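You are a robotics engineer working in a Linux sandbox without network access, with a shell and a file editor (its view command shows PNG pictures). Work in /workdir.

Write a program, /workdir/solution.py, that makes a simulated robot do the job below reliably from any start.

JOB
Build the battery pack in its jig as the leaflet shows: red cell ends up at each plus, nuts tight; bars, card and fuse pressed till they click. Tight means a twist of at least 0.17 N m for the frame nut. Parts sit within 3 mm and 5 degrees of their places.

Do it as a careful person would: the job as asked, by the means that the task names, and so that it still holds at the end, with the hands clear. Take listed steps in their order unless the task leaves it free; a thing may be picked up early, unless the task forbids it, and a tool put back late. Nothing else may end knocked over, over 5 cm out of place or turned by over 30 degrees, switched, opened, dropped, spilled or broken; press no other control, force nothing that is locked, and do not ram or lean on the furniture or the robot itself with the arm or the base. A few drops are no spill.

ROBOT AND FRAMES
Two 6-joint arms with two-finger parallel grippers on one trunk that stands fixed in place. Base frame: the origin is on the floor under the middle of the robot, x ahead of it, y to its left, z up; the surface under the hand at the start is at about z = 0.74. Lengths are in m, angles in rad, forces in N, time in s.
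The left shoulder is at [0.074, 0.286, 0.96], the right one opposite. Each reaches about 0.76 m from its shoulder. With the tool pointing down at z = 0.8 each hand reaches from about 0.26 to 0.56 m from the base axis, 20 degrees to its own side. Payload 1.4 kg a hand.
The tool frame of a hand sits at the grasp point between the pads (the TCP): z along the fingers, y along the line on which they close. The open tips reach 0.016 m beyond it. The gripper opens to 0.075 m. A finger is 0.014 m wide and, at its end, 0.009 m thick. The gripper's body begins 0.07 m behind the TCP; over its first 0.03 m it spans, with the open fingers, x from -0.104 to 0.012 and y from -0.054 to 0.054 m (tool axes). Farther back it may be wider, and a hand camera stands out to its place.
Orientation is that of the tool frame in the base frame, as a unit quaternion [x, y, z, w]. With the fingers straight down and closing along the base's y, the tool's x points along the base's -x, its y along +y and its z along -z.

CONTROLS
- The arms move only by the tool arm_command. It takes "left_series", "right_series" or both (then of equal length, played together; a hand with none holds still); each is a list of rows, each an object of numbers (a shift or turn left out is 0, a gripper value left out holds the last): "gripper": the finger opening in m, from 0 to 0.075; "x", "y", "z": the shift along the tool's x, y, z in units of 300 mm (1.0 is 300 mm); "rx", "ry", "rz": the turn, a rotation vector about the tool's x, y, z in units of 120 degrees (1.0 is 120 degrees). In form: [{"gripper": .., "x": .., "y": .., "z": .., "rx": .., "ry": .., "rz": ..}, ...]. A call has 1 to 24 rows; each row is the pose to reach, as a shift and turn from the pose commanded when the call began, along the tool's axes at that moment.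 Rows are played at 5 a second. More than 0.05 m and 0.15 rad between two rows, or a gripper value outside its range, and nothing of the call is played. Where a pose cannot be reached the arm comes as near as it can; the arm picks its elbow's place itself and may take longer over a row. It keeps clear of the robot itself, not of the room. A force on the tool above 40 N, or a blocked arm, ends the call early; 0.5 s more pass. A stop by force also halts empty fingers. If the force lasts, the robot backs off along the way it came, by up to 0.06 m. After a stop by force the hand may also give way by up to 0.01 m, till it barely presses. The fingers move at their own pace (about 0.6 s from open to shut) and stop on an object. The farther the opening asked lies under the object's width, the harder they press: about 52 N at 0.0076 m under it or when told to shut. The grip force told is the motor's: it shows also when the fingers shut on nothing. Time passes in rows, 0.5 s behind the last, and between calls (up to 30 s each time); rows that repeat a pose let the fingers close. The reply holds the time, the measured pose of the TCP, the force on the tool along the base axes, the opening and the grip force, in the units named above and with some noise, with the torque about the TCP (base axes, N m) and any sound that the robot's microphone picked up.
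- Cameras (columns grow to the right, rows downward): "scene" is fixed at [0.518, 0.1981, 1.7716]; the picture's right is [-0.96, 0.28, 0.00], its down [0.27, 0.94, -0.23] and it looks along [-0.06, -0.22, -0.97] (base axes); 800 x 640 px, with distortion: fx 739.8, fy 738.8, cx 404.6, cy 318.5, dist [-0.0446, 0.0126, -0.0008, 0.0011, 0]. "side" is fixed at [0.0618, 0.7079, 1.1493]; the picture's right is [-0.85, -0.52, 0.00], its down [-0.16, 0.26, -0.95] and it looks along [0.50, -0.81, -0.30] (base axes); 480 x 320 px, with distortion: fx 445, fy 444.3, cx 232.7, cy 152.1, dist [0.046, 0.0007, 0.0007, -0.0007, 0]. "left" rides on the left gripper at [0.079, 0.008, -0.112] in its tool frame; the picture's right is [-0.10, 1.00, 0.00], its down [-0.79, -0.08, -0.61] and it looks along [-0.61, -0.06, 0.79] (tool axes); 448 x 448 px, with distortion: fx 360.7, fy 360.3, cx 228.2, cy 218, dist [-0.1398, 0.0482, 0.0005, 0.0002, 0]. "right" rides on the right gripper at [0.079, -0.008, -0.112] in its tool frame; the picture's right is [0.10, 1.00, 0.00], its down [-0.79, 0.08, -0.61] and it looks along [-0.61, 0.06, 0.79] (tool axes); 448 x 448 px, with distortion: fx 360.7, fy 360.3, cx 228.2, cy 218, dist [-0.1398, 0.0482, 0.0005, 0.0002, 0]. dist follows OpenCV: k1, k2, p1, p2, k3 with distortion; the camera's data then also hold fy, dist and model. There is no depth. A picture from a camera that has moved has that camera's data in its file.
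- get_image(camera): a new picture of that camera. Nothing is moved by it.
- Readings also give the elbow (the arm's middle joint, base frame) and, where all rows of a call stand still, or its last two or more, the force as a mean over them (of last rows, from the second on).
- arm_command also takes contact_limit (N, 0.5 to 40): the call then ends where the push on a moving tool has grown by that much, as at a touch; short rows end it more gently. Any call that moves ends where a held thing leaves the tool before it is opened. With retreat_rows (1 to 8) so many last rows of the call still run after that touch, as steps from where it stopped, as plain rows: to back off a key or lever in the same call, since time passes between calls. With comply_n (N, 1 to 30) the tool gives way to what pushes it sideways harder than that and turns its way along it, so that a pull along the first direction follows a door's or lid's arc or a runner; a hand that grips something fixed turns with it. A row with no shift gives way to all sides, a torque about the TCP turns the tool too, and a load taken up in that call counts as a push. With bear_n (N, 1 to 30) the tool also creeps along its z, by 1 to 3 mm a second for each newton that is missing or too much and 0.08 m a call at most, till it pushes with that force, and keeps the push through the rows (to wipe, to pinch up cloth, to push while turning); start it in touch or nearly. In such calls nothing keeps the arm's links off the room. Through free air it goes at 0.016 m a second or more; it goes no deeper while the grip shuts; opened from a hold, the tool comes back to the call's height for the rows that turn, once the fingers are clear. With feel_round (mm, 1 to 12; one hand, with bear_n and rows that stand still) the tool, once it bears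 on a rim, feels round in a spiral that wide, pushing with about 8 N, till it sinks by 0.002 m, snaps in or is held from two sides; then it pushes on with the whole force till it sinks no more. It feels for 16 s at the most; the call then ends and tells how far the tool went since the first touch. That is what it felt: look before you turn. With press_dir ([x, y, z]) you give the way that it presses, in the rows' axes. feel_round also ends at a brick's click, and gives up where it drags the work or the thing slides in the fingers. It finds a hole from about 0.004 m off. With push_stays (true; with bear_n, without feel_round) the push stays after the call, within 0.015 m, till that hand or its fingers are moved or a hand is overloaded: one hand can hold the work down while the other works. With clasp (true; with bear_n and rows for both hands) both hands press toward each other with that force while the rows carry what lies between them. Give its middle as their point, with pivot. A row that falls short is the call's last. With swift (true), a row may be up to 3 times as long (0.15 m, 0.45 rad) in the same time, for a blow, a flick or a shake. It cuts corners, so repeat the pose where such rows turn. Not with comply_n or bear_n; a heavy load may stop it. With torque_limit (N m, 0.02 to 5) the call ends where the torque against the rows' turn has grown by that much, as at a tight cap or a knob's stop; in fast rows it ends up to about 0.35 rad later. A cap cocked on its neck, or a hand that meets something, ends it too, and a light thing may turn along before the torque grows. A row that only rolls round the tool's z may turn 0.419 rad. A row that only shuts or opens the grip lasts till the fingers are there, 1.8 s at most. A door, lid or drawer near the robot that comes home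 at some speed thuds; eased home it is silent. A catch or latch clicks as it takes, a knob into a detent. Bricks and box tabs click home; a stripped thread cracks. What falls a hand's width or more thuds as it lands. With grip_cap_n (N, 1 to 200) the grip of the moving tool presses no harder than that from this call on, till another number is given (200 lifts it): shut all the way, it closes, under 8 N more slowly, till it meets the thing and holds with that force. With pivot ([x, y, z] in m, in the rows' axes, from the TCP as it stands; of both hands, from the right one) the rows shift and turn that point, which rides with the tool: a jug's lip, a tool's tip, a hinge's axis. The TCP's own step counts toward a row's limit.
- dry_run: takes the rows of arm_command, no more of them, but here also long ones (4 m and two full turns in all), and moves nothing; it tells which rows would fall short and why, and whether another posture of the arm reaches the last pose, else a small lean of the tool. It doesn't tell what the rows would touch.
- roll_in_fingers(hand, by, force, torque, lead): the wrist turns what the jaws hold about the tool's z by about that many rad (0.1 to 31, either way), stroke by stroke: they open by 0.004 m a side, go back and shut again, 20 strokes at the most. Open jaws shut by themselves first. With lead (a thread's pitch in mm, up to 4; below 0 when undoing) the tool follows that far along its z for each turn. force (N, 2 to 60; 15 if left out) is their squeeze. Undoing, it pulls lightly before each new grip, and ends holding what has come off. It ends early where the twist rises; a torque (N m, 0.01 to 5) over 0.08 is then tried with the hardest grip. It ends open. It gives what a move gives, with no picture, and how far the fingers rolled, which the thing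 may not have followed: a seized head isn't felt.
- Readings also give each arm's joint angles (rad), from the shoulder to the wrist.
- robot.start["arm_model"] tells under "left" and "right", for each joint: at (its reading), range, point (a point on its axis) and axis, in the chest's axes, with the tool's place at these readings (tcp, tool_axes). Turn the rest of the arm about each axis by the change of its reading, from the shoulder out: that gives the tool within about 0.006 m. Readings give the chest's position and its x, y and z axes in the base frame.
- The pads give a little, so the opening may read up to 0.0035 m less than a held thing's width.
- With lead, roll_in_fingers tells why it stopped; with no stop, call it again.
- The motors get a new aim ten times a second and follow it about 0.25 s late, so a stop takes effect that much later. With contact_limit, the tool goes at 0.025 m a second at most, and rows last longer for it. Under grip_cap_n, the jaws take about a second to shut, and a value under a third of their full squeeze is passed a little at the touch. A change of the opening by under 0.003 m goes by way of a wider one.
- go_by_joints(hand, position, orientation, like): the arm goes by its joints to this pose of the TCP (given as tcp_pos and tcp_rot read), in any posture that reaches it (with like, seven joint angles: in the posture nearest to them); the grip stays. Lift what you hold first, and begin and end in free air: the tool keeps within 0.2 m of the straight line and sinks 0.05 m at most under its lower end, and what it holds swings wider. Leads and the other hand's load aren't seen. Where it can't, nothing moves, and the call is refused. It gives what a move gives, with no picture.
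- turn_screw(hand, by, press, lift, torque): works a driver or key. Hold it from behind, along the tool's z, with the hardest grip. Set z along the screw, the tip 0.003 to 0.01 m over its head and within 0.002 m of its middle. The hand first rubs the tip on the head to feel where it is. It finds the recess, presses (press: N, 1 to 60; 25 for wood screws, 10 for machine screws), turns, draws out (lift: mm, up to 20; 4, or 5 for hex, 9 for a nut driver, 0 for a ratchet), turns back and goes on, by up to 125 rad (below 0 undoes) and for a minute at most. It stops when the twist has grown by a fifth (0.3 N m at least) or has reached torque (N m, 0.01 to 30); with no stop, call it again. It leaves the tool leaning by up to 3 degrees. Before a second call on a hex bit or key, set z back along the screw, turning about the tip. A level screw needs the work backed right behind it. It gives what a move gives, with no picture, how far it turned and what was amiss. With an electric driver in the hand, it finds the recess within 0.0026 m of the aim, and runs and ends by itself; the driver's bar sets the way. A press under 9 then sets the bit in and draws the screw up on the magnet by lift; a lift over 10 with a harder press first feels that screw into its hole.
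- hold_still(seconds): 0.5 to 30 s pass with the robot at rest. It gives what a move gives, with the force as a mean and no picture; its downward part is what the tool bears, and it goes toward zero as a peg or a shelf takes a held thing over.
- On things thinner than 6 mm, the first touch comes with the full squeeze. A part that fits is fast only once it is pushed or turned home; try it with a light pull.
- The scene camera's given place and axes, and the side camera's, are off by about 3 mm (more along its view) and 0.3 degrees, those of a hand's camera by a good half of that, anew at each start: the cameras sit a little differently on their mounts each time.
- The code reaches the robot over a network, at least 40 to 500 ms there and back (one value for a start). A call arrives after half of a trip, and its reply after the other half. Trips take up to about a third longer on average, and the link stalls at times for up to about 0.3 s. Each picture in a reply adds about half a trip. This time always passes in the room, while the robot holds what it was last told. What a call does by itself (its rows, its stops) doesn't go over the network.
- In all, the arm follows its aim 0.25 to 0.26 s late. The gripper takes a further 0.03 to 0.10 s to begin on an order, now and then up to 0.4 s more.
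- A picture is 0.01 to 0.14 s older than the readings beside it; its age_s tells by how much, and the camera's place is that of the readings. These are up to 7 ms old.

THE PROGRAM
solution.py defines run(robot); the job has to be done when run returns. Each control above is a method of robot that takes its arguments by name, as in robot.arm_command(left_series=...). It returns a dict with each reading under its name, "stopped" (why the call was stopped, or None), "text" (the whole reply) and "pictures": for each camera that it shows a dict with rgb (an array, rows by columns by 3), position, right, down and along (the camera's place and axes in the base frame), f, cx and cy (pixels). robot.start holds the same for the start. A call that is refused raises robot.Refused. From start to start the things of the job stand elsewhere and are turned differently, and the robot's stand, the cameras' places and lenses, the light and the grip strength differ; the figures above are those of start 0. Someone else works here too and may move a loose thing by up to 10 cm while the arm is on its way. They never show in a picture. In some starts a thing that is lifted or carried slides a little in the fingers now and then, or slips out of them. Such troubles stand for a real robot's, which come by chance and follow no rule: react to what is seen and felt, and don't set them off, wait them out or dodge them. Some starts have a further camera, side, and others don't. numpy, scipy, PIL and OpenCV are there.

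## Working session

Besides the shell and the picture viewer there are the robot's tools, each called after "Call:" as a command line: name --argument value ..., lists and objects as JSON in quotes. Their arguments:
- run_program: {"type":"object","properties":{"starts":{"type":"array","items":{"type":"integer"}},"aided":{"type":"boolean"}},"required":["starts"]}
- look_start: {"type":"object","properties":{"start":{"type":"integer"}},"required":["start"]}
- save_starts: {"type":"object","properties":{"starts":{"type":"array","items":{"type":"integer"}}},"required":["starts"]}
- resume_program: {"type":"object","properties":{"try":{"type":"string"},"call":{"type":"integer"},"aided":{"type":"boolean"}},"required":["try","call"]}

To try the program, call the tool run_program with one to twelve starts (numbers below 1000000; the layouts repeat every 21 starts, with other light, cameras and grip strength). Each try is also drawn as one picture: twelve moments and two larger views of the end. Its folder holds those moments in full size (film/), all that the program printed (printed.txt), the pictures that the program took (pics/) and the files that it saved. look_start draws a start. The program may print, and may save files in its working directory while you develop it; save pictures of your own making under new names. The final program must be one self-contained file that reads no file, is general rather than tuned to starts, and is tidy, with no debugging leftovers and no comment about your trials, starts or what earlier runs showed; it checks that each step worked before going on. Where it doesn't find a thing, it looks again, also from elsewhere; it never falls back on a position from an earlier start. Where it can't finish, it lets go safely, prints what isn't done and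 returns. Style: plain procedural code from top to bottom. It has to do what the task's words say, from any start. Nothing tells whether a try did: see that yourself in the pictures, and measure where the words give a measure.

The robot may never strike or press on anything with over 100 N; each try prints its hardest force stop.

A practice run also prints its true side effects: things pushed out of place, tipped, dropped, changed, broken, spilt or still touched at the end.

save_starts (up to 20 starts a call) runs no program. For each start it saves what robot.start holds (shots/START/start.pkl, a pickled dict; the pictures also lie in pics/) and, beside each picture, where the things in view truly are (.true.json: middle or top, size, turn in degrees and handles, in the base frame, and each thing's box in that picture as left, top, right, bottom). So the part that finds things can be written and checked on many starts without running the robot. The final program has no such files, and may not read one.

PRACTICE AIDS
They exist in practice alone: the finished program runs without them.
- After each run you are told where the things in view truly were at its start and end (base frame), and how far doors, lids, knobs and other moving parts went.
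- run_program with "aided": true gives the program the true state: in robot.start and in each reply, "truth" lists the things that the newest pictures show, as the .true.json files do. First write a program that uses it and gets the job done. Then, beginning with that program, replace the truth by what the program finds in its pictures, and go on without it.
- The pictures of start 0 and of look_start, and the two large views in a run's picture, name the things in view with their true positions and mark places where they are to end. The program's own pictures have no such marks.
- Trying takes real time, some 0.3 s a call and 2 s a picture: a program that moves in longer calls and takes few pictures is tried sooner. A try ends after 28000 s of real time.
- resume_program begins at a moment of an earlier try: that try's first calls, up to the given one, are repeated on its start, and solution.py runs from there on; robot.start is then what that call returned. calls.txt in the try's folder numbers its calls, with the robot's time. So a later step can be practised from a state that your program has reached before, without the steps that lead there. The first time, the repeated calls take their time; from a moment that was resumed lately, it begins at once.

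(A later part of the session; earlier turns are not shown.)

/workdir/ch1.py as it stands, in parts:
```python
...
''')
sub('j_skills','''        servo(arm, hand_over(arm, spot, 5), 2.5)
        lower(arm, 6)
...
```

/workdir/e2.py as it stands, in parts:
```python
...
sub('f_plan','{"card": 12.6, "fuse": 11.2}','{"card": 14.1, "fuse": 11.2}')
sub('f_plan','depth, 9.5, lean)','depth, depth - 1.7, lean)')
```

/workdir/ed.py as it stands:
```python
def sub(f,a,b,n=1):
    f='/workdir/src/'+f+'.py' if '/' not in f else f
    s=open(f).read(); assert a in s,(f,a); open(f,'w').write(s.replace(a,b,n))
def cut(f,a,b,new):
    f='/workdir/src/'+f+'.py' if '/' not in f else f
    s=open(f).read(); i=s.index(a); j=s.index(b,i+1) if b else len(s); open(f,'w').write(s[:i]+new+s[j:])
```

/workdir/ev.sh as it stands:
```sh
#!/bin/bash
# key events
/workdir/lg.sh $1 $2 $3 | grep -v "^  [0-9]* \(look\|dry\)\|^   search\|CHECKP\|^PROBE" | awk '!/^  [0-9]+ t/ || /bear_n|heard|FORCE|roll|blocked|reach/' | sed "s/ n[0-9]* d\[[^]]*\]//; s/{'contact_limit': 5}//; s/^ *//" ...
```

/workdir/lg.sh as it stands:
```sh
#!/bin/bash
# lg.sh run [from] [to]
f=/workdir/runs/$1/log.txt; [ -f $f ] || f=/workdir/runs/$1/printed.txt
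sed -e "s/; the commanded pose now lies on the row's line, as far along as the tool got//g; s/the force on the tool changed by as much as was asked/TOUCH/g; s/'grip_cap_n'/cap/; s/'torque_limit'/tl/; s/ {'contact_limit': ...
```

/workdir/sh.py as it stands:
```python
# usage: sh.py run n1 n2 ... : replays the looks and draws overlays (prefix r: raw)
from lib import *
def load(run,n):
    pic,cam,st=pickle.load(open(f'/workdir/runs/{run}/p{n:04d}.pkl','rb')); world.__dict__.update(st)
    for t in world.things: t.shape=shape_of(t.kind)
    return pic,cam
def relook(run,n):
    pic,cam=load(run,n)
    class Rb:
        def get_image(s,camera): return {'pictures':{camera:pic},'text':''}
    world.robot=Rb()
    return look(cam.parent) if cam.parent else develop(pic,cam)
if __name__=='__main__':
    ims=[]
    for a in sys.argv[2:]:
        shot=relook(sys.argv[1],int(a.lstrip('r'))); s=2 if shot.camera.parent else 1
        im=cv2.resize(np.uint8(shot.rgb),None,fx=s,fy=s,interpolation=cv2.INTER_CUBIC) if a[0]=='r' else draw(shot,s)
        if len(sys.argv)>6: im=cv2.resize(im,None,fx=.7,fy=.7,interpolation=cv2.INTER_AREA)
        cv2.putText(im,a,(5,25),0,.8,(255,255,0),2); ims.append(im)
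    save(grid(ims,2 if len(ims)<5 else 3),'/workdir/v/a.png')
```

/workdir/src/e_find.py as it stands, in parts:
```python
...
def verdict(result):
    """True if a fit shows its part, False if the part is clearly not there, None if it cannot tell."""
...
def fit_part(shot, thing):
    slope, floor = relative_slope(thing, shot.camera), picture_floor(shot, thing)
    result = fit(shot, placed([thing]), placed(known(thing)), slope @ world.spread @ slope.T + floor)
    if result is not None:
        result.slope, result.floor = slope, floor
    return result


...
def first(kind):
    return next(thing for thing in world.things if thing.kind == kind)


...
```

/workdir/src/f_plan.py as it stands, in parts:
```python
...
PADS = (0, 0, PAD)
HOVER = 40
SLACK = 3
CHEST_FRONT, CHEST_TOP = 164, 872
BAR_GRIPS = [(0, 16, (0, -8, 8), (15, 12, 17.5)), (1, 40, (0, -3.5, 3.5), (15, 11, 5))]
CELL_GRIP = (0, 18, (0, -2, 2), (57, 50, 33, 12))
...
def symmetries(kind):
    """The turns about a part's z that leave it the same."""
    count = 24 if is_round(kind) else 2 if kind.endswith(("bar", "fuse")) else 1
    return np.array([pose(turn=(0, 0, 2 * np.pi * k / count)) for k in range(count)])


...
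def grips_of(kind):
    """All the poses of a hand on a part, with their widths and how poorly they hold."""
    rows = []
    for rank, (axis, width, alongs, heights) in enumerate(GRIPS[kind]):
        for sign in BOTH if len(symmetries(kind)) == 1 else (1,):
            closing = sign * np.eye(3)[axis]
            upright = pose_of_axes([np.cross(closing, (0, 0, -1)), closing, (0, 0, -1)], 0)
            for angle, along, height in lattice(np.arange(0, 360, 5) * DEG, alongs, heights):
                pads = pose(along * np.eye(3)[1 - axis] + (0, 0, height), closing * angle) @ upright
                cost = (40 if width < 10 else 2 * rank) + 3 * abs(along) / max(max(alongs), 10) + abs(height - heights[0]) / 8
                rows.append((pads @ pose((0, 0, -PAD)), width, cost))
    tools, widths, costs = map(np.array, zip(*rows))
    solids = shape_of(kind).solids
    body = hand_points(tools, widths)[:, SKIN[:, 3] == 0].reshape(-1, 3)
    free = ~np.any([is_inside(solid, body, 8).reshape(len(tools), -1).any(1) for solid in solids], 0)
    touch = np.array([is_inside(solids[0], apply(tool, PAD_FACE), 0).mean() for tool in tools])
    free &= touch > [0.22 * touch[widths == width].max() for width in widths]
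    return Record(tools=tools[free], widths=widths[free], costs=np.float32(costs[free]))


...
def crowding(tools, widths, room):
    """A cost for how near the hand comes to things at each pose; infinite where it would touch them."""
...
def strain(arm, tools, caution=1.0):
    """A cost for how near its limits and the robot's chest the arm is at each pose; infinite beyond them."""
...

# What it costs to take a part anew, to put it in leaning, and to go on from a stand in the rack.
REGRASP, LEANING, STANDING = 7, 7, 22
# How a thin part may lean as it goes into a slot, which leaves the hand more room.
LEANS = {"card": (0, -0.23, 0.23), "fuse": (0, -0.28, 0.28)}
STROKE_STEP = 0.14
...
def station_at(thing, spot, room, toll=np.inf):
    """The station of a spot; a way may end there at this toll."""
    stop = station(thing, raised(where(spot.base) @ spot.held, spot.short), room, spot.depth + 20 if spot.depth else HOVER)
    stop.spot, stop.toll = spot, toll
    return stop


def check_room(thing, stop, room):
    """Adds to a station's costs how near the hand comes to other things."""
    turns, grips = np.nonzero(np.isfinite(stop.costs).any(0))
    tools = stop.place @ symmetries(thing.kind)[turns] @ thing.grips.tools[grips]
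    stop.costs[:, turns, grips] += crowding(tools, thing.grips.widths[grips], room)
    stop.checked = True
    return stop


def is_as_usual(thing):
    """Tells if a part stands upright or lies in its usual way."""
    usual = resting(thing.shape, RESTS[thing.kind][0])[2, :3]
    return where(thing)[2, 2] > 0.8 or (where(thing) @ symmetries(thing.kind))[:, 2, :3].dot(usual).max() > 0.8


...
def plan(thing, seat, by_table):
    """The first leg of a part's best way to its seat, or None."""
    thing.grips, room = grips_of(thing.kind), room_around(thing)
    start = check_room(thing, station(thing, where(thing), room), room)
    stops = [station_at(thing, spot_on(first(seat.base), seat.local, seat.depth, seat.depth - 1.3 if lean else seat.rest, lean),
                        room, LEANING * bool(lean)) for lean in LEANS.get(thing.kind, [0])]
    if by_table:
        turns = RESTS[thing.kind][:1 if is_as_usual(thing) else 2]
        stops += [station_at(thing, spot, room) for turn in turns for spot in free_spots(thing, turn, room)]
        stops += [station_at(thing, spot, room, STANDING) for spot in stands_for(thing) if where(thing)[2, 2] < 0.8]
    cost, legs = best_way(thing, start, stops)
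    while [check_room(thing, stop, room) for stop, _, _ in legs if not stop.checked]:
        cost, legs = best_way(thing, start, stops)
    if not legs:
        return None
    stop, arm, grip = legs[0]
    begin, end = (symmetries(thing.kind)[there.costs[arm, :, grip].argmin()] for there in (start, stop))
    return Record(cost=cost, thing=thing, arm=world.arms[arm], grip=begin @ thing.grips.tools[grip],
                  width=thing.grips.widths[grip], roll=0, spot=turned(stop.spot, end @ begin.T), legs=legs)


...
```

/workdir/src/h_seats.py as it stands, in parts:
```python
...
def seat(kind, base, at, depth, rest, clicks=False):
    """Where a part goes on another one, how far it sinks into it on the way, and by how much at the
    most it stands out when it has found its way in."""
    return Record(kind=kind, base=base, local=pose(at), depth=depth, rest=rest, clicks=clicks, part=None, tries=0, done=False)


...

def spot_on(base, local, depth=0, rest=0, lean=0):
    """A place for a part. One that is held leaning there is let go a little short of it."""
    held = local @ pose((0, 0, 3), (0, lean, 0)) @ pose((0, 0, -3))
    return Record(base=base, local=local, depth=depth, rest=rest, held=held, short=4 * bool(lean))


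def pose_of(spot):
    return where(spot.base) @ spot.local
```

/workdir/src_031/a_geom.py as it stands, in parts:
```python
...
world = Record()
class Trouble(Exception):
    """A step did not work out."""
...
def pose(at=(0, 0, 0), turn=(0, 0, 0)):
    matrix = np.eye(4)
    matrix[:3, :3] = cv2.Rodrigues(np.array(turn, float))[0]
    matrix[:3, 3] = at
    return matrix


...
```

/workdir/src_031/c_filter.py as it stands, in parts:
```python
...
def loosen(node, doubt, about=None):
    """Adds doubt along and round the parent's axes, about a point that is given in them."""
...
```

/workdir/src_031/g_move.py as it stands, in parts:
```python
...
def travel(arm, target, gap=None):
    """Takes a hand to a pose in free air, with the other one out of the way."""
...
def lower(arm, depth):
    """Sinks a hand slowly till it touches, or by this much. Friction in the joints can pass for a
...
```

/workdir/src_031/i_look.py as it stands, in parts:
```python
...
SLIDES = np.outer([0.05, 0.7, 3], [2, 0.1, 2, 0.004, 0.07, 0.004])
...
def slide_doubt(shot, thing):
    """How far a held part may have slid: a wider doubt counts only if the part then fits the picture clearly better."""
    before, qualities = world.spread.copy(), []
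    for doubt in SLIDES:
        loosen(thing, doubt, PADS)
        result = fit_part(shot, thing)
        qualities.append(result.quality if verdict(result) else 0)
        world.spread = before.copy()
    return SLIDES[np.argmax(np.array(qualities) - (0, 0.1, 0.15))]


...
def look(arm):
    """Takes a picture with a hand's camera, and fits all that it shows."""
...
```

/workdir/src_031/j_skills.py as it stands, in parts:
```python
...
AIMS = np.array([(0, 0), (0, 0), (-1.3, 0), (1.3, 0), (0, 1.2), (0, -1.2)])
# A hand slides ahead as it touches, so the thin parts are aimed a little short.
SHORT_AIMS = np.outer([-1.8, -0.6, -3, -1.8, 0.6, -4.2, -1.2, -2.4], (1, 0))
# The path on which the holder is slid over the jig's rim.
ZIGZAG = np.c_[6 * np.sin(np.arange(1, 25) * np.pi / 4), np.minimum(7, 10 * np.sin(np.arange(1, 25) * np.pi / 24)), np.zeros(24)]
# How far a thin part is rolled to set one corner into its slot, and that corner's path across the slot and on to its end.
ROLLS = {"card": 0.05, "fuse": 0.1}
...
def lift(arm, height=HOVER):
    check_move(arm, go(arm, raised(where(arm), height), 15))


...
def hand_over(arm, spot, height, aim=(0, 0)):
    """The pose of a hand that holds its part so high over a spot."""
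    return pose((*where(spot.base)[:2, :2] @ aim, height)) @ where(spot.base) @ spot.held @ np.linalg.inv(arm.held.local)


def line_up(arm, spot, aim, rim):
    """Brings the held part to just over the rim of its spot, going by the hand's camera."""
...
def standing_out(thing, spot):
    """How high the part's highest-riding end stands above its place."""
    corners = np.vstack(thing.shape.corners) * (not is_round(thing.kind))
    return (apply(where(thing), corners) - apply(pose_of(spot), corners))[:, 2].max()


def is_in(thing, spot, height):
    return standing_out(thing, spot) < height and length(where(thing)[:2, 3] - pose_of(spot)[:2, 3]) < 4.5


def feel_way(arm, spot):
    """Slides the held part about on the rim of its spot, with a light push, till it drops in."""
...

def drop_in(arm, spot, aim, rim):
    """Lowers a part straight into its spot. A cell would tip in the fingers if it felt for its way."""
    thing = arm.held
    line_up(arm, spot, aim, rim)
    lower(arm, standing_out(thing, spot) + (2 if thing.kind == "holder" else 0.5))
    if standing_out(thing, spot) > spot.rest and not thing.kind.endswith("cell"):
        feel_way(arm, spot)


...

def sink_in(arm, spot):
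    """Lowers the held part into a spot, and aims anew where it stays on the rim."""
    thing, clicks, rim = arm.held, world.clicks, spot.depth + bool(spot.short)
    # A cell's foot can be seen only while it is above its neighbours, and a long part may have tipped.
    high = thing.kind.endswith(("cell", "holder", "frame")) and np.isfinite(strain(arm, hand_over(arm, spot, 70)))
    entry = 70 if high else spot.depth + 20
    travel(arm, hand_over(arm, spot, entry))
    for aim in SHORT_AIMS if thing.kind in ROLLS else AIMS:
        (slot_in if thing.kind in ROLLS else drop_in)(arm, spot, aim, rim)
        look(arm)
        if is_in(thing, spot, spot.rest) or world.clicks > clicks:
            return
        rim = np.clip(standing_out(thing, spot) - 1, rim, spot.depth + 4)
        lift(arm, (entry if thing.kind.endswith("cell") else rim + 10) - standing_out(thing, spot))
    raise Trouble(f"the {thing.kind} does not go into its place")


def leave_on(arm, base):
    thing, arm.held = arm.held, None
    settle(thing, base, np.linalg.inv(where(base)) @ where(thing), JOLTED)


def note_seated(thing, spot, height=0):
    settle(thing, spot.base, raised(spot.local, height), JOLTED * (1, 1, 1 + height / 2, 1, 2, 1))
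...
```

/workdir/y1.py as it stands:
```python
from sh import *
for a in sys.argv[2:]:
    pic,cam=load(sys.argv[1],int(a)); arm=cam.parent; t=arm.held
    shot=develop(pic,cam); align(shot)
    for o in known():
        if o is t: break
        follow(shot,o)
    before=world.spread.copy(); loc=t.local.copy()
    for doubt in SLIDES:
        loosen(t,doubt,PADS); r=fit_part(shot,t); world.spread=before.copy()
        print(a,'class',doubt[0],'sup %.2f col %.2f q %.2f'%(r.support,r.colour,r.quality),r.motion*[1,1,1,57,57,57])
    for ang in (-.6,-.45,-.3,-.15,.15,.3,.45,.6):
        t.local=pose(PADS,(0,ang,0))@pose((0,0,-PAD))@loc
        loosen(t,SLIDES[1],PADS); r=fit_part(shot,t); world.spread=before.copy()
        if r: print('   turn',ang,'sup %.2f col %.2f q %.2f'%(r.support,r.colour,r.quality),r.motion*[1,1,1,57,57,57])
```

```bash
cd /workdir && cat > e3.py <<'E'
from ed import *
cut('h_seats','def spot_on','def pose_of(','''def spot_on(base, local, depth=0, rest=0, lean=0):
    """A place for a part. One that is held leaning there is let go a little short of it."""
    held = local @ pose((0, 0, 3), (0, lean, 0)) @ pose((0, 0, -3))
    return Record(base=base, local=local, depth=depth, rest=rest + 4 * abs(lean), lean=lean, held=held, short=4 * bool(lean))


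''')
sub('f_plan','''# What it costs to take a part anew, to put it in leaning, and to go on from a stand in the rack.
REGRASP, LEANING, STANDING = 7, 7, 22''','''# What it costs to take a part anew, and to go on from a stand in the rack.
REGRASP, STANDING = 7, 20''')
sub('f_plan','LEANS = {"card": (0, -0.23, 0.23), "fuse": (0, -0.28, 0.28)}','LEANS = {"card": (0, -0.16, 0.16, -0.23, 0.23), "fuse": (0, -0.17, 0.17, -0.27, 0.27)}')
sub('f_plan','''a way may end there at this toll."""''','''a way may end there at this toll, and some more if the part has to lean."""''')
sub('f_plan','stop.spot, stop.toll = spot, toll\n','stop.spot, stop.toll = spot, toll + 3 * bool(spot.lean) + 150 * spot.lean ** 2\n')
cut('f_plan','def check_room','def is_as_usual','''def check_room(thing, stop, room):
    """Adds to a station's costs how near the hand comes to other things. Fingers on the faces of a thin
    part need less room than the rough shape of the hand takes."""
    turns, grips = np.nonzero(np.isfinite(stop.costs).any(0))
    tools, widths = stop.place @ symmetries(thing.kind)[turns] @ thing.grips.tools[grips], thing.grips.widths[grips]
    stop.costs[:, turns, grips] += crowding(tools, widths - 12 * (widths < THIN), room)
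    stop.checked = True
    return stop


''')
sub('f_plan','SLACK = 3\n','SLACK = 3\nTHIN = 10\n')
sub('f_plan','(40 if width < 10 else','(40 if width < THIN else')
sub('f_plan','depth, depth - 1.7, lean)','depth, depth - 2.2, lean)')
cut('f_plan','    stops = [station_at(thing, spot_on(first(seat.base)','    if by_table:','''    stops = [station_at(thing, spot_on(first(seat.base), seat.local, seat.depth, seat.rest, lean), room, 0)
             for lean in LEANS.get(thing.kind, [0])]
''')
cut('j_skills','# A hand slides ahead as it touches','# The path on which the holder','''# A slanting hand slides ahead as it touches, so a thin part that is held by its edges is aimed short of its slot.
SHORT_AIMS = np.array([(-1.2, 0), (-2.4, 0), (-0.2, 0), (-1.6, 0.8), (-1.6, -0.8), (-3.6, 0), (0.8, 0), (-2.6, -0.8),
                       (-2.6, 0.8), (-4.8, 0)])
''')
cut('j_skills','# How far a thin part is rolled','NUT_GAP','')
cut('j_skills','def drop_in','def leave_on','''def sink_in(arm, spot):
    """Lowers the held part into a spot, and aims anew where it stays on the rim. A cell, or a thin part
    that is held by its edges, would tip in the fingers if it felt for its way."""
    thing, clicks, rim = arm.held, world.clicks, spot.depth + bool(spot.short)
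    is_cell, by_edges = thing.kind.endswith("cell"), thing.kind in LEANS and thing.width > THIN
    # A cell's foot can be seen only while it is above its neighbours, and a long part may have tipped.
    high = thing.kind.endswith(("cell", "holder", "frame")) and np.isfinite(strain(arm, hand_over(arm, spot, 70)))
    entry = 70 if high else spot.depth + 20
    travel(arm, hand_over(arm, spot, entry))
    for aim in SHORT_AIMS if by_edges else AIMS:
        line_up(arm, spot, aim, rim)
        lower(arm, standing_out(thing, spot) + (2 if thing.kind == "holder" else 0.5) - spot.short)
        if standing_out(thing, spot) > spot.rest and not is_cell and not by_edges:
            feel_way(arm, spot)
        look(arm)
        if is_in(thing, spot, spot.rest) or world.clicks > clicks:
            return
        rim = np.clip(standing_out(thing, spot) - 1, rim, spot.depth + 4)
        lift(arm, (entry if is_cell else rim + 10) - standing_out(thing, spot))
    raise Trouble(f"the {thing.kind} does not go into its place")


''')
sub('i_look','''    before, qualities = world.spread.copy(), []
    for doubt in SLIDES:
        loosen(thing, doubt, PADS)
        result = fit_part(shot, thing)
        qualities.append(result.quality if verdict(result) else 0)
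        world.spread = before.copy()
    return SLIDES[np.argmax(np.array(qualities) - (0, 0.1, 0.15))]''','''    before, qualities = world.spread.copy(), []
    for doubt, margin in zip(SLIDES, (0, 0.1, 0.3 if thing.width < THIN else 0.15)):
        loosen(thing, doubt, PADS)
        result = fit_part(shot, thing)
        qualities.append((result.quality if verdict(result) else 0) - margin)
        world.spread = before.copy()
    return SLIDES[np.argmax(qualities)]''')
E
python e3.py; grep -n "LEANING\|ROLLS\|CORNERING\|tilted" src/*.py; cat p1.py | head -40; W=200 ./ev.sh 031_start172 | grep -B6 -A3 "held up" | cut -c1-160; W=200 ./ev.sh 031_start181 | grep -B8 -A3 "TROUBLE" | cut -c1-160 | head -70
```

```text
from lib import *
pit=lambda M:round(np.arctan2(-M[2,0],-M[2,2])/DEG)
yaw=lambda M:round(np.arctan2(M[0,1],M[1,1])/-DEG)
only=os.environ.get('ONLY')
for k in map(int,sys.argv[1:]):
    world.__dict__.update(pickle.load(open(f'v/w{k}.pkl','rb'))); world.seats=leaflet_steps()
    for a in world.arms: a.failures=[]
    done=[]; out=[]; t0=time.time()
    for s in world.seats:
        c=[t for t in known(*done) if t.kind==s.kind]
        if not c: out.append(s.kind+' MISSING'); continue
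        t=c[0]
        for n in range(7 if not only or s.kind in only else 0):
            p=choose_leg(c,s)
            if p:
                t=p.thing; H=where(p.spot.base)@p.spot.held@p.grip
                if p.cost>6 or p.spot.short or only: out.append(f"{s.kind} {''.join('LR'[l[1]] for l in p.legs)} {p.cost:.0f} w{p.width:.0f} p{pit(where(t)@p.grip)}/{pit(H)} y{yaw(H)} {p.spot.base.kind[:6]}{' lean%.0f'%(offset(p.spot.local,p.spot.held)[4]*57) if p.spot.short else ''}")
                settle(t,p.spot.base,p.spot.local,np.zeros(6))
                if p.spot.base.kind==s.base:
                    if p.spot.short:
                        try: a,tool=plan_press(t); M=where(t)@tool; out.append(f'thumb {a.name} p{pit(M)} y{yaw(M)}')
                        except Trouble as e: out.append(str(e))
                    break
                continue
            f=plan_fetch(t)
            if f:
                M=where(t)@f.grip; a=f.arm; print('fetch',t.kind,where(t)[:2,3].round(),a.name,f.roll,pit(M),yaw(M),apply(f.grip,PADS))
                keep=t.parent,t.local; settle(t,a,np.linalg.inv(f.grip),np.zeros(6)); a.held=t; t.width=f.width; r=a.read; a.read=reading_for(a,M)
                sp=spare_spot(a); a.held=None; a.read=r; settle(t,sp.base,sp.local,np.zeros(6)); out.append(f'FETCH {t.kind} {where(t)[:3,3].round()}'); continue
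            w=plan_drag(t)
            if not w: out.append('UNREACHABLE '+t.kind); break
            arm,tool,shift=w.arm,w.tool,w.shift; out.append('pressed' if w.pressed else 'pushed')
            M=where(t)@tool; out.append(f'DRAG {s.kind} {where(t)[:2,3].round()} a{np.arctan2(where(t)[1,1],where(t)[0,1])/DEG:.0f} {arm.name} {shift[:2].round()} p{pit(M)} y{yaw(M)}'); t.local=pose(shift)@t.local
        done.append(t); settle(t,first(s.base),s.local,np.zeros(6))
    print(k,where(first('jig'))[:2,3].round(),f'{time.time()-t0:.0f}s',' | '.join(out),flush=True)
126 t235 r got[0.0 0 0.1] F[0.4 0.6 -1.9] gap58.5   right hand out of reach, approached as far as the arm can: row 1 (row 1: the arm would meet the robot's body
128 t237 r got[0.3 0.2 -0.2] F[0.3 0.5 -1.6] gap58.5   right hand out of reach, approached as far as the arm can: row 1 (row 1: the arm would meet the robot's b
129 t238 r got[0.0 0 0] F[1.4 0.9 -1.1] gap58.5   right hand out of reach, approached as far as the arm can: row 1 (row 1: the arm would meet the robot's body; 
130 t239 r got[0.0 0.1 0] F[0.6 0.4 -1.3] gap58.5   right hand out of reach, approached as far as the arm can: row 1 (row 1: the arm would meet the robot's body
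131 t240 r got[0.0 0 0.1] F[-0.2 0.6 -0.9] gap58.5   right hand out of reach, approached as far as the arm can: row 1 (row 1: the arm would meet the robot's bod
132 t241 r got[0.0 0 0] F[0.9 -0.4 -1.0] gap58.5   right hand out of reach, approached as far as the arm can: row 1 (row 1: the arm would meet the robot's body;
TROUBLE the right hand is held up
CLEAR HANDS
PUT card [501.6 -295.6 743.3]
AIM [-1.8 0] 13.6
bear_down card [-1.8 -2.9 8.6] -> [-0.8 0.4 -3.9][-3.4 -1.4 -0.4]
lower card [-2.4 0.7 -5.0] -> [-2.4 0.9 -1.5][-0.2 0.2 0.4]
in? True card out -1.0 [-2.8 1.2 -1.1][0 0.4 0.5]
118 t281 r got[-12.1 2.3 -25.3] F[-2.2 -1.6 2.1] gap58.4 {'bear_n': 20, 'feel_round': 3} SANK right hand out of reach, approached as far as the arm can: row 10 
bear_down card [-2.8 1.2 -1.1] -> [-12.7 2.8 -25.2][-0.7 -4.4 -1.2]
in? True card out 2.0 [0 0 2.0][0 0 0]
THUMB card left z [ 0.34  0.06 -0.94] x [0.93 0.16 0.34]
135 t317 l got[1.5 1.4 -32.2] F[-15.5 4.3 25.3] gap0.1 {'bear_n': 25} 
TROUBLE the card is not fast in its place
CLEAR HANDS
in? False card out 9.1 [-3.7 1.4 8.6][-0.5 -3.9 0]
PICK w61 to holder lean 0.00 card left at[342.6 -138.8 767.7] cost 7.1 legs 1 pitch -24/-20 pad[0.0 0 30.0]
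LOSE card [343.2 -139.6 770.9]
TROUBLE the fingers missed the card
CLEAR HANDS
in? False card out -2.5 [-39.5 0.1 -5.0][-2.5 51.3 -1.9]
PICK w61 to holder lean 0.23 card left at[306.7 -140.8 754.4] cost 18.0 legs 1 pitch -4/-55 pad[-6.0 0 24.0]
```

```bash
cd /workdir && sed -i 's/^    pic,cam=load(sys.argv\[1\],int(a)); arm=cam.parent; t=arm.held$/    pic,cam=load(sys.argv[1],int(a)); arm=cam.parent; t=arm.held; t.local=t.local@pose((0,0,-1.4))/' y1.py && OMP_NUM_THREADS=1 python y1.py 031_start171 158 | head -12; W=150 ./lg.sh 031_start181 85 118 | grep -v "^  [0-9]* t"; grep -m1 "meet the robot" runs/031_start172/log.txt | cut -c1-600; W=150 ./lg.sh 031_start172 112 127 | cut -c1-150; grep -l "meet the robot" runs/02[4-9]*/log.txt runs/03*/log.txt
```

```text
158 class 0.1 sup 0.93 col 0.85 q 1.44 [-8.73 -0.15  0.67 -0.17 14.06  1.43]
158 class 1.4 sup 0.95 col 0.85 q 1.46 [-8.93 -0.14  0.7  -0.14 13.81  1.08]
158 class 6.0 sup 0.96 col 0.84 q 1.47 [-9.05 -0.14  0.72 -0.12 13.97  0.94]
   turn -0.6 sup 0.42 col 0.80 q 0.90 [-4.74 -0.01 -1.99 -0.    1.39  0.23]
   turn -0.45 sup 0.40 col 0.80 q 0.88 [ 0.73  0.05 -1.18  0.06 -7.02  0.25]
   turn -0.3 sup 0.46 col 0.82 q 0.96 [-4.69 -0.12 -1.56 -0.25  6.16 -0.48]
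   turn -0.15 sup 0.67 col 0.85 q 1.18 [-14.2   -0.13   0.67  -0.22  21.49   0.66]
   turn 0.15 sup 0.94 col 0.85 q 1.45 [-3.83 -0.14  0.8  -0.26  5.58  1.17]
   turn 0.3 sup 0.90 col 0.85 q 1.41 [ 1.1  -0.13  1.6  -0.33 -2.84  1.2 ]
   turn 0.45 sup 0.93 col 0.85 q 1.44 [  5.89  -0.1    3.1   -0.26 -11.28   0.95]
   turn 0.6 sup 0.86 col 0.85 q 1.37 [ 10.2   -0.08   5.2   -0.32 -16.54   1.04]
  87 look r hand [-0.4 -0.4 -0.4 0 0 0.1] card 0.53/0.69[-0.1 0 0 0 0.4 0]
      lower card [-3.0 -2.1 16.5] -> [2.4 0.3 14.7][-2.3 -1.7 -0.3]
      bear_down card [2.4 0.3 14.7] -> [10.5 6.4 13.3][-1.7 -3.9 -1.1]
      lower card [-3.4 -0.3 9.8] -> [-5.0 -1.3 3.4][-0.7 1.0 0.1]
  100 look r hand [-0.1 -0.4 -0.8 -0.1 0 0] card 0.64/0.84[-0.5 0 0.2 0 0.8 0.1]
TRIAL card edge roll 0.05 aim -3.0 n100 h 3.8 4.6 [-6.0 -1.5 4.2][-0.6 1.8 0.2]
    AIM [-1.8 0] 12.7
  103 look r hand [0.4 0 -0.5 -0.1 0.1 0] holder 0.71/0.60[1.8 0.1 0.1 0 0.1 -0.1] card 0.48/0.75[-0.4 0 0.1 0 0.6 0.1]
  105 look r hand [-0.4 -1.0 -0.1 0.1 -0.1 0.1] card 0.46/0.77[-0.3 0 0 0 0.6 0] plus cell!! 0.15/0.44
      lower card [-1.9 -2.9 17.3] -> [-1.8 -2.9 8.6][-2.9 -0.2 0]
      bear_down card [-1.8 -2.9 8.6] -> [-0.8 0.4 -3.9][-3.4 -1.4 -0.4]
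      lower card [-2.4 0.7 -5.0] -> [-2.4 0.9 -1.5][-0.2 0.2 0.4]
  117 look r hand [-0.1 0.4 -0.7 -0.1 0 0] card 0.57/0.89[-0.1 0 0 0.1 0.1 0.1]
      in? True card out -1.0 [-2.8 1.2 -1.1][0 0.4 0.5]
      bear_down card [-2.8 1.2 -1.1] -> [-12.7 2.8 -25.2][-0.7 -4.4 -1.2]
  81 t179 arm_ r n24 d[0.0 -5.0 0.0] got[-0.5 0.4 0.0] F[-1.4 0.3 3.2] gap58.5 {'bear_n': 3, 'press_dir': [0.700798900160569, -0.06408853117496591, 0.7104741808859572]}  right hand out of reach, approached as far as the arm can: row 1 (row 1: the arm would meet the robot's body; short by 0.0 m and 0.0 rad)
  112 t216 r n2 d[0 1.1 0.5] got[0.0 2.1 1.1] F[-0.5 -1.8 1.2] gap58.5  
  113 t217 r n2 d[-0.1 -1.0 -0.5] got[0.3 -0.9 -0.3] F[-0.6 0.3 0.5] gap58.5  
  114 t218 r n8 d[-0.1 0.1 -9.3] got[0.6 0.9 -2.1] F[-0.3 1.3 1.9] gap58.5 TOUCH TOUCH
  115 t220 r n6 d[0 0.1 -7.1] got[0.9 0 0] F[-0.3 -1.7 -0.9] gap58.5 TOUCH TOUCH
      lower card [-0.3 2.6 16.8] -> [1.7 3.4 14.9][2.9 -0.5 -0.1]
  116 t225 r n24 d[0.0 -5.0 0] got[5.3 -0.8 -0.8] F[-0.3 1.1 4.9] gap58.5 {'bear_n': 3} 
  117 t226 r n2 d[3.4 3.1 4.3] got[1.1 0.1 0.6] F[-1.8 -0.5 2.6] gap58.5  
      bear_down card [1.7 3.4 14.9] -> [9.2 3.4 14.6][3.8 -2.1 -0.6]
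  118 t228 r n4 d[-8.2 -0.4 -1.1] got[-6.2 1.1 -1.5] F[-1.2 -0.4 0.7] gap58.5 {'contact_limit': 8} 
  119 t229 r n12 d[-0.1 0.2 -15.2] got[0.0 0 0] F[0.2 -0.7 0.4] gap58.5  right hand out of reach, approached as far as the arm can: row 3 (row 3: the 
      lower card [2.3 2.7 13.5] -> [2.3 2.7 13.5][1.5 -0.6 0.4]
  120 look r hand [-1.2 -0.9 0 0.4 -0.1 0.2] holder 0.82/0.52[-0.3 0.4 0.1 0 0 -0.1] card 0.72/0.78[0 0 0 0 0.2 0]
      in? False card out 15.0 [3.6 1.1 14.2][1.5 -0.6 0]
  121 t231 r n2 d[0.2 -0.1 9.1] got[-2.1 -3.0 4.9] F[0.9 0.1 -1.7] gap58.5  
    AIM [-3.0 0] 14.0
  122 look r hand [0.5 -0.1 -0.2 0 0.1 0] card 0.74/0.76[0.0 0 0 0 0.1 0]
  123 t233 r n2 d[-3.6 3.4 2.1] got[-0.7 0.8 0.1] F[1.4 0.1 -2.2] gap58.5   right hand out of reach, approached as far as the arm can: row 1 (row 1: t
  124 t234 r n2 d[-2.9 2.5 2.0] got[0.0 0 0.1] F[0.3 -0.7 -1.4] gap58.5   right hand out of reach, approached as far as the arm can: row 1 (row 1: the
  125 t234 r n2 d[-2.9 2.5 1.9] got[0.0 0.1 0] F[0.7 0.4 -1.5] gap58.5   right hand out of reach, approached as far as the arm can: row 1 (row 1: the 
  126 t235 r n2 d[-2.9 2.4 1.9] got[0.0 0 0.1] F[0.4 0.6 -1.9] gap58.5   right hand out of reach, approached as far as the arm can: row 1 (row 1: the 
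  127 look r hand [-0.2 -0.4 -0.2 0.1 0 0.1] card 0.76/0.77[0.0 0 0 0 0.1 0]
runs/024_start106/log.txt
runs/024_start109/log.txt
runs/024_start112/log.txt
runs/024_start113/log.txt
runs/024_start114/log.txt
runs/024_start124/log.txt
runs/028_start29/log.txt
runs/028_start7/log.txt
runs/028_start8/log.txt
runs/029_start127/log.txt
runs/029_start135/log.txt
runs/029_start139/log.txt
runs/030_start197/log.txt
runs/030_start218/log.txt
runs/031_start168/log.txt
runs/031_start172/log.txt
runs/031_start181/log.txt
runs/031_start185/log.txt
runs/031_start287/log.txt
```

```bash
cd /workdir; ls; wc -l src/*.py; cat dev/cfg.py; cat build.py; cat p1.py
```

```text
ba0.py
ba1.py
ba2.py
bb0.py
bb1.py
bb2.py
build.py
c1.py
ch1.py
collect.py
cp.py
crop.py
crop2.py
cs.py
cs2.py
cs3.py
d1.py
d2.py
d3.py
d4.py
d5.py
d6.py
d7.py
d8.py
d9.py
dd.py
dev
e1.py
e10.py
e11.py
e12.py
e13.py
e2.py
e3.py
e4.py
e5.py
e6.py
e7.py
e8.py
e9.py
ed.py
ev.sh
ex.py
fit.py
g1.py
g2.py
g3.py
k1.py
k2.py
k3.py
k4.py
kin.py
lg.sh
lib.py
log.txt
mod.py
p1.py
p2.py
p3.py
p4.py
p5.py
p6.py
p7.py
p8.py
p9.py
pics
q.py
q2.py
q3.py
q4.py
q5.py
r1.py
r2.py
r3.py
r4.py
rk.py
runs
s1.py
s2.py
sc.py
sh.py
sh2.py
shots
solution.py
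src
src_014
src_015
src_016
src_019
src_021
src_022
src_024
src_027
src_028
src_029
src_029b
src_030
src_031
st.py
start0
t1.py
t2.py
t3.py
t4.py
t5.py
t6.py
t7.py
t8.py
t9.py
u.py
u1.py
u2.py
u3.py
u4.py
u5.py
v
w1.py
x1.py
x2.py
x3.py
x4.py
y1.py
y2.py
y3.py
y4.py
y5.py
y6.py
    81 src/a_geom.py
   155 src/b_parts.py
   200 src/c_filter.py
    13 src/col.py
   280 src/d_vision.py
   325 src/e_find.py
   387 src/f_plan.py
   203 src/g_move.py
    29 src/h_seats.py
   150 src/i_look.py
   382 src/j_skills.py
  2205 total
CAP=1500; PROBES=[]; DROPS={}
import sys,glob,os
parts=['a_geom','col']+sorted(os.path.basename(p)[:-3] for p in glob.glob('/workdir/src/[b-y]_*.py'))
text=''.join(open(f'/workdir/src/{p}.py').read() for p in parts if os.path.exists(f'/workdir/src/{p}.py'))
for extra in sys.argv[1:]: text+='\n\n'+open(extra).read()
open('/workdir/solution.py','w').write(text.rstrip()+'\n')
print(len(text.splitlines()),'lines')
from lib import *
pit=lambda M:round(np.arctan2(-M[2,0],-M[2,2])/DEG)
yaw=lambda M:round(np.arctan2(M[0,1],M[1,1])/-DEG)
only=os.environ.get('ONLY')
for k in map(int,sys.argv[1:]):
    world.__dict__.update(pickle.load(open(f'v/w{k}.pkl','rb'))); world.seats=leaflet_steps()
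    for a in world.arms: a.failures=[]
    done=[]; out=[]; t0=time.time()
    for s in world.seats:
        c=[t for t in known(*done) if t.kind==s.kind]
        if not c: out.append(s.kind+' MISSING'); continue
        t=c[0]
        for n in range(7 if not only or s.kind in only else 0):
            p=choose_leg(c,s)
            if p:
                t=p.thing; H=where(p.spot.base)@p.spot.held@p.grip
                if p.cost>6 or p.spot.short or only: out.append(f"{s.kind} {''.join('LR'[l[1]] for l in p.legs)} {p.cost:.0f} w{p.width:.0f} p{pit(where(t)@p.grip)}/{pit(H)} y{yaw(H)} {p.spot.base.kind[:6]}{' lean%.0f'%(offset(p.spot.local,p.spot.held)[4]*57) if p.spot.short else ''}")
                settle(t,p.spot.base,p.spot.local,np.zeros(6))
                if p.spot.base.kind==s.base:
                    if p.spot.short:
                        try: a,tool=plan_press(t); M=where(t)@tool; out.append(f'thumb {a.name} p{pit(M)} y{yaw(M)}')
                        except Trouble as e: out.append(str(e))
                    break
                continue
            f=plan_fetch(t)
            if f:
                M=where(t)@f.grip; a=f.arm; print('fetch',t.kind,where(t)[:2,3].round(),a.name,f.roll,pit(M),yaw(M),apply(f.grip,PADS))
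                keep=t.parent,t.local; settle(t,a,np.linalg.inv(f.grip),np.zeros(6)); a.held=t; t.width=f.width; r=a.read; a.read=reading_for(a,M)
                sp=spare_spot(a); a.held=None; a.read=r; settle(t,sp.base,sp.local,np.zeros(6)); out.append(f'FETCH {t.kind} {where(t)[:3,3].round()}'); continue
            w=plan_drag(t)
            if not w: out.append('UNREACHABLE '+t.kind); break
            arm,tool,shift=w.arm,w.tool,w.shift; out.append('pressed' if w.pressed else 'pushed')
            M=where(t)@tool; out.append(f'DRAG {s.kind} {where(t)[:2,3].round()} a{np.arctan2(where(t)[1,1],where(t)[0,1])/DEG:.0f} {arm.name} {shift[:2].round()} p{pit(M)} y{yaw(M)}'); t.local=pose(shift)@t.local
        done.append(t); settle(t,first(s.base),s.local,np.zeros(6))
    print(k,where(first('jig'))[:2,3].round(),f'{time.time()-t0:.0f}s',' | '.join(out),flush=True)
```

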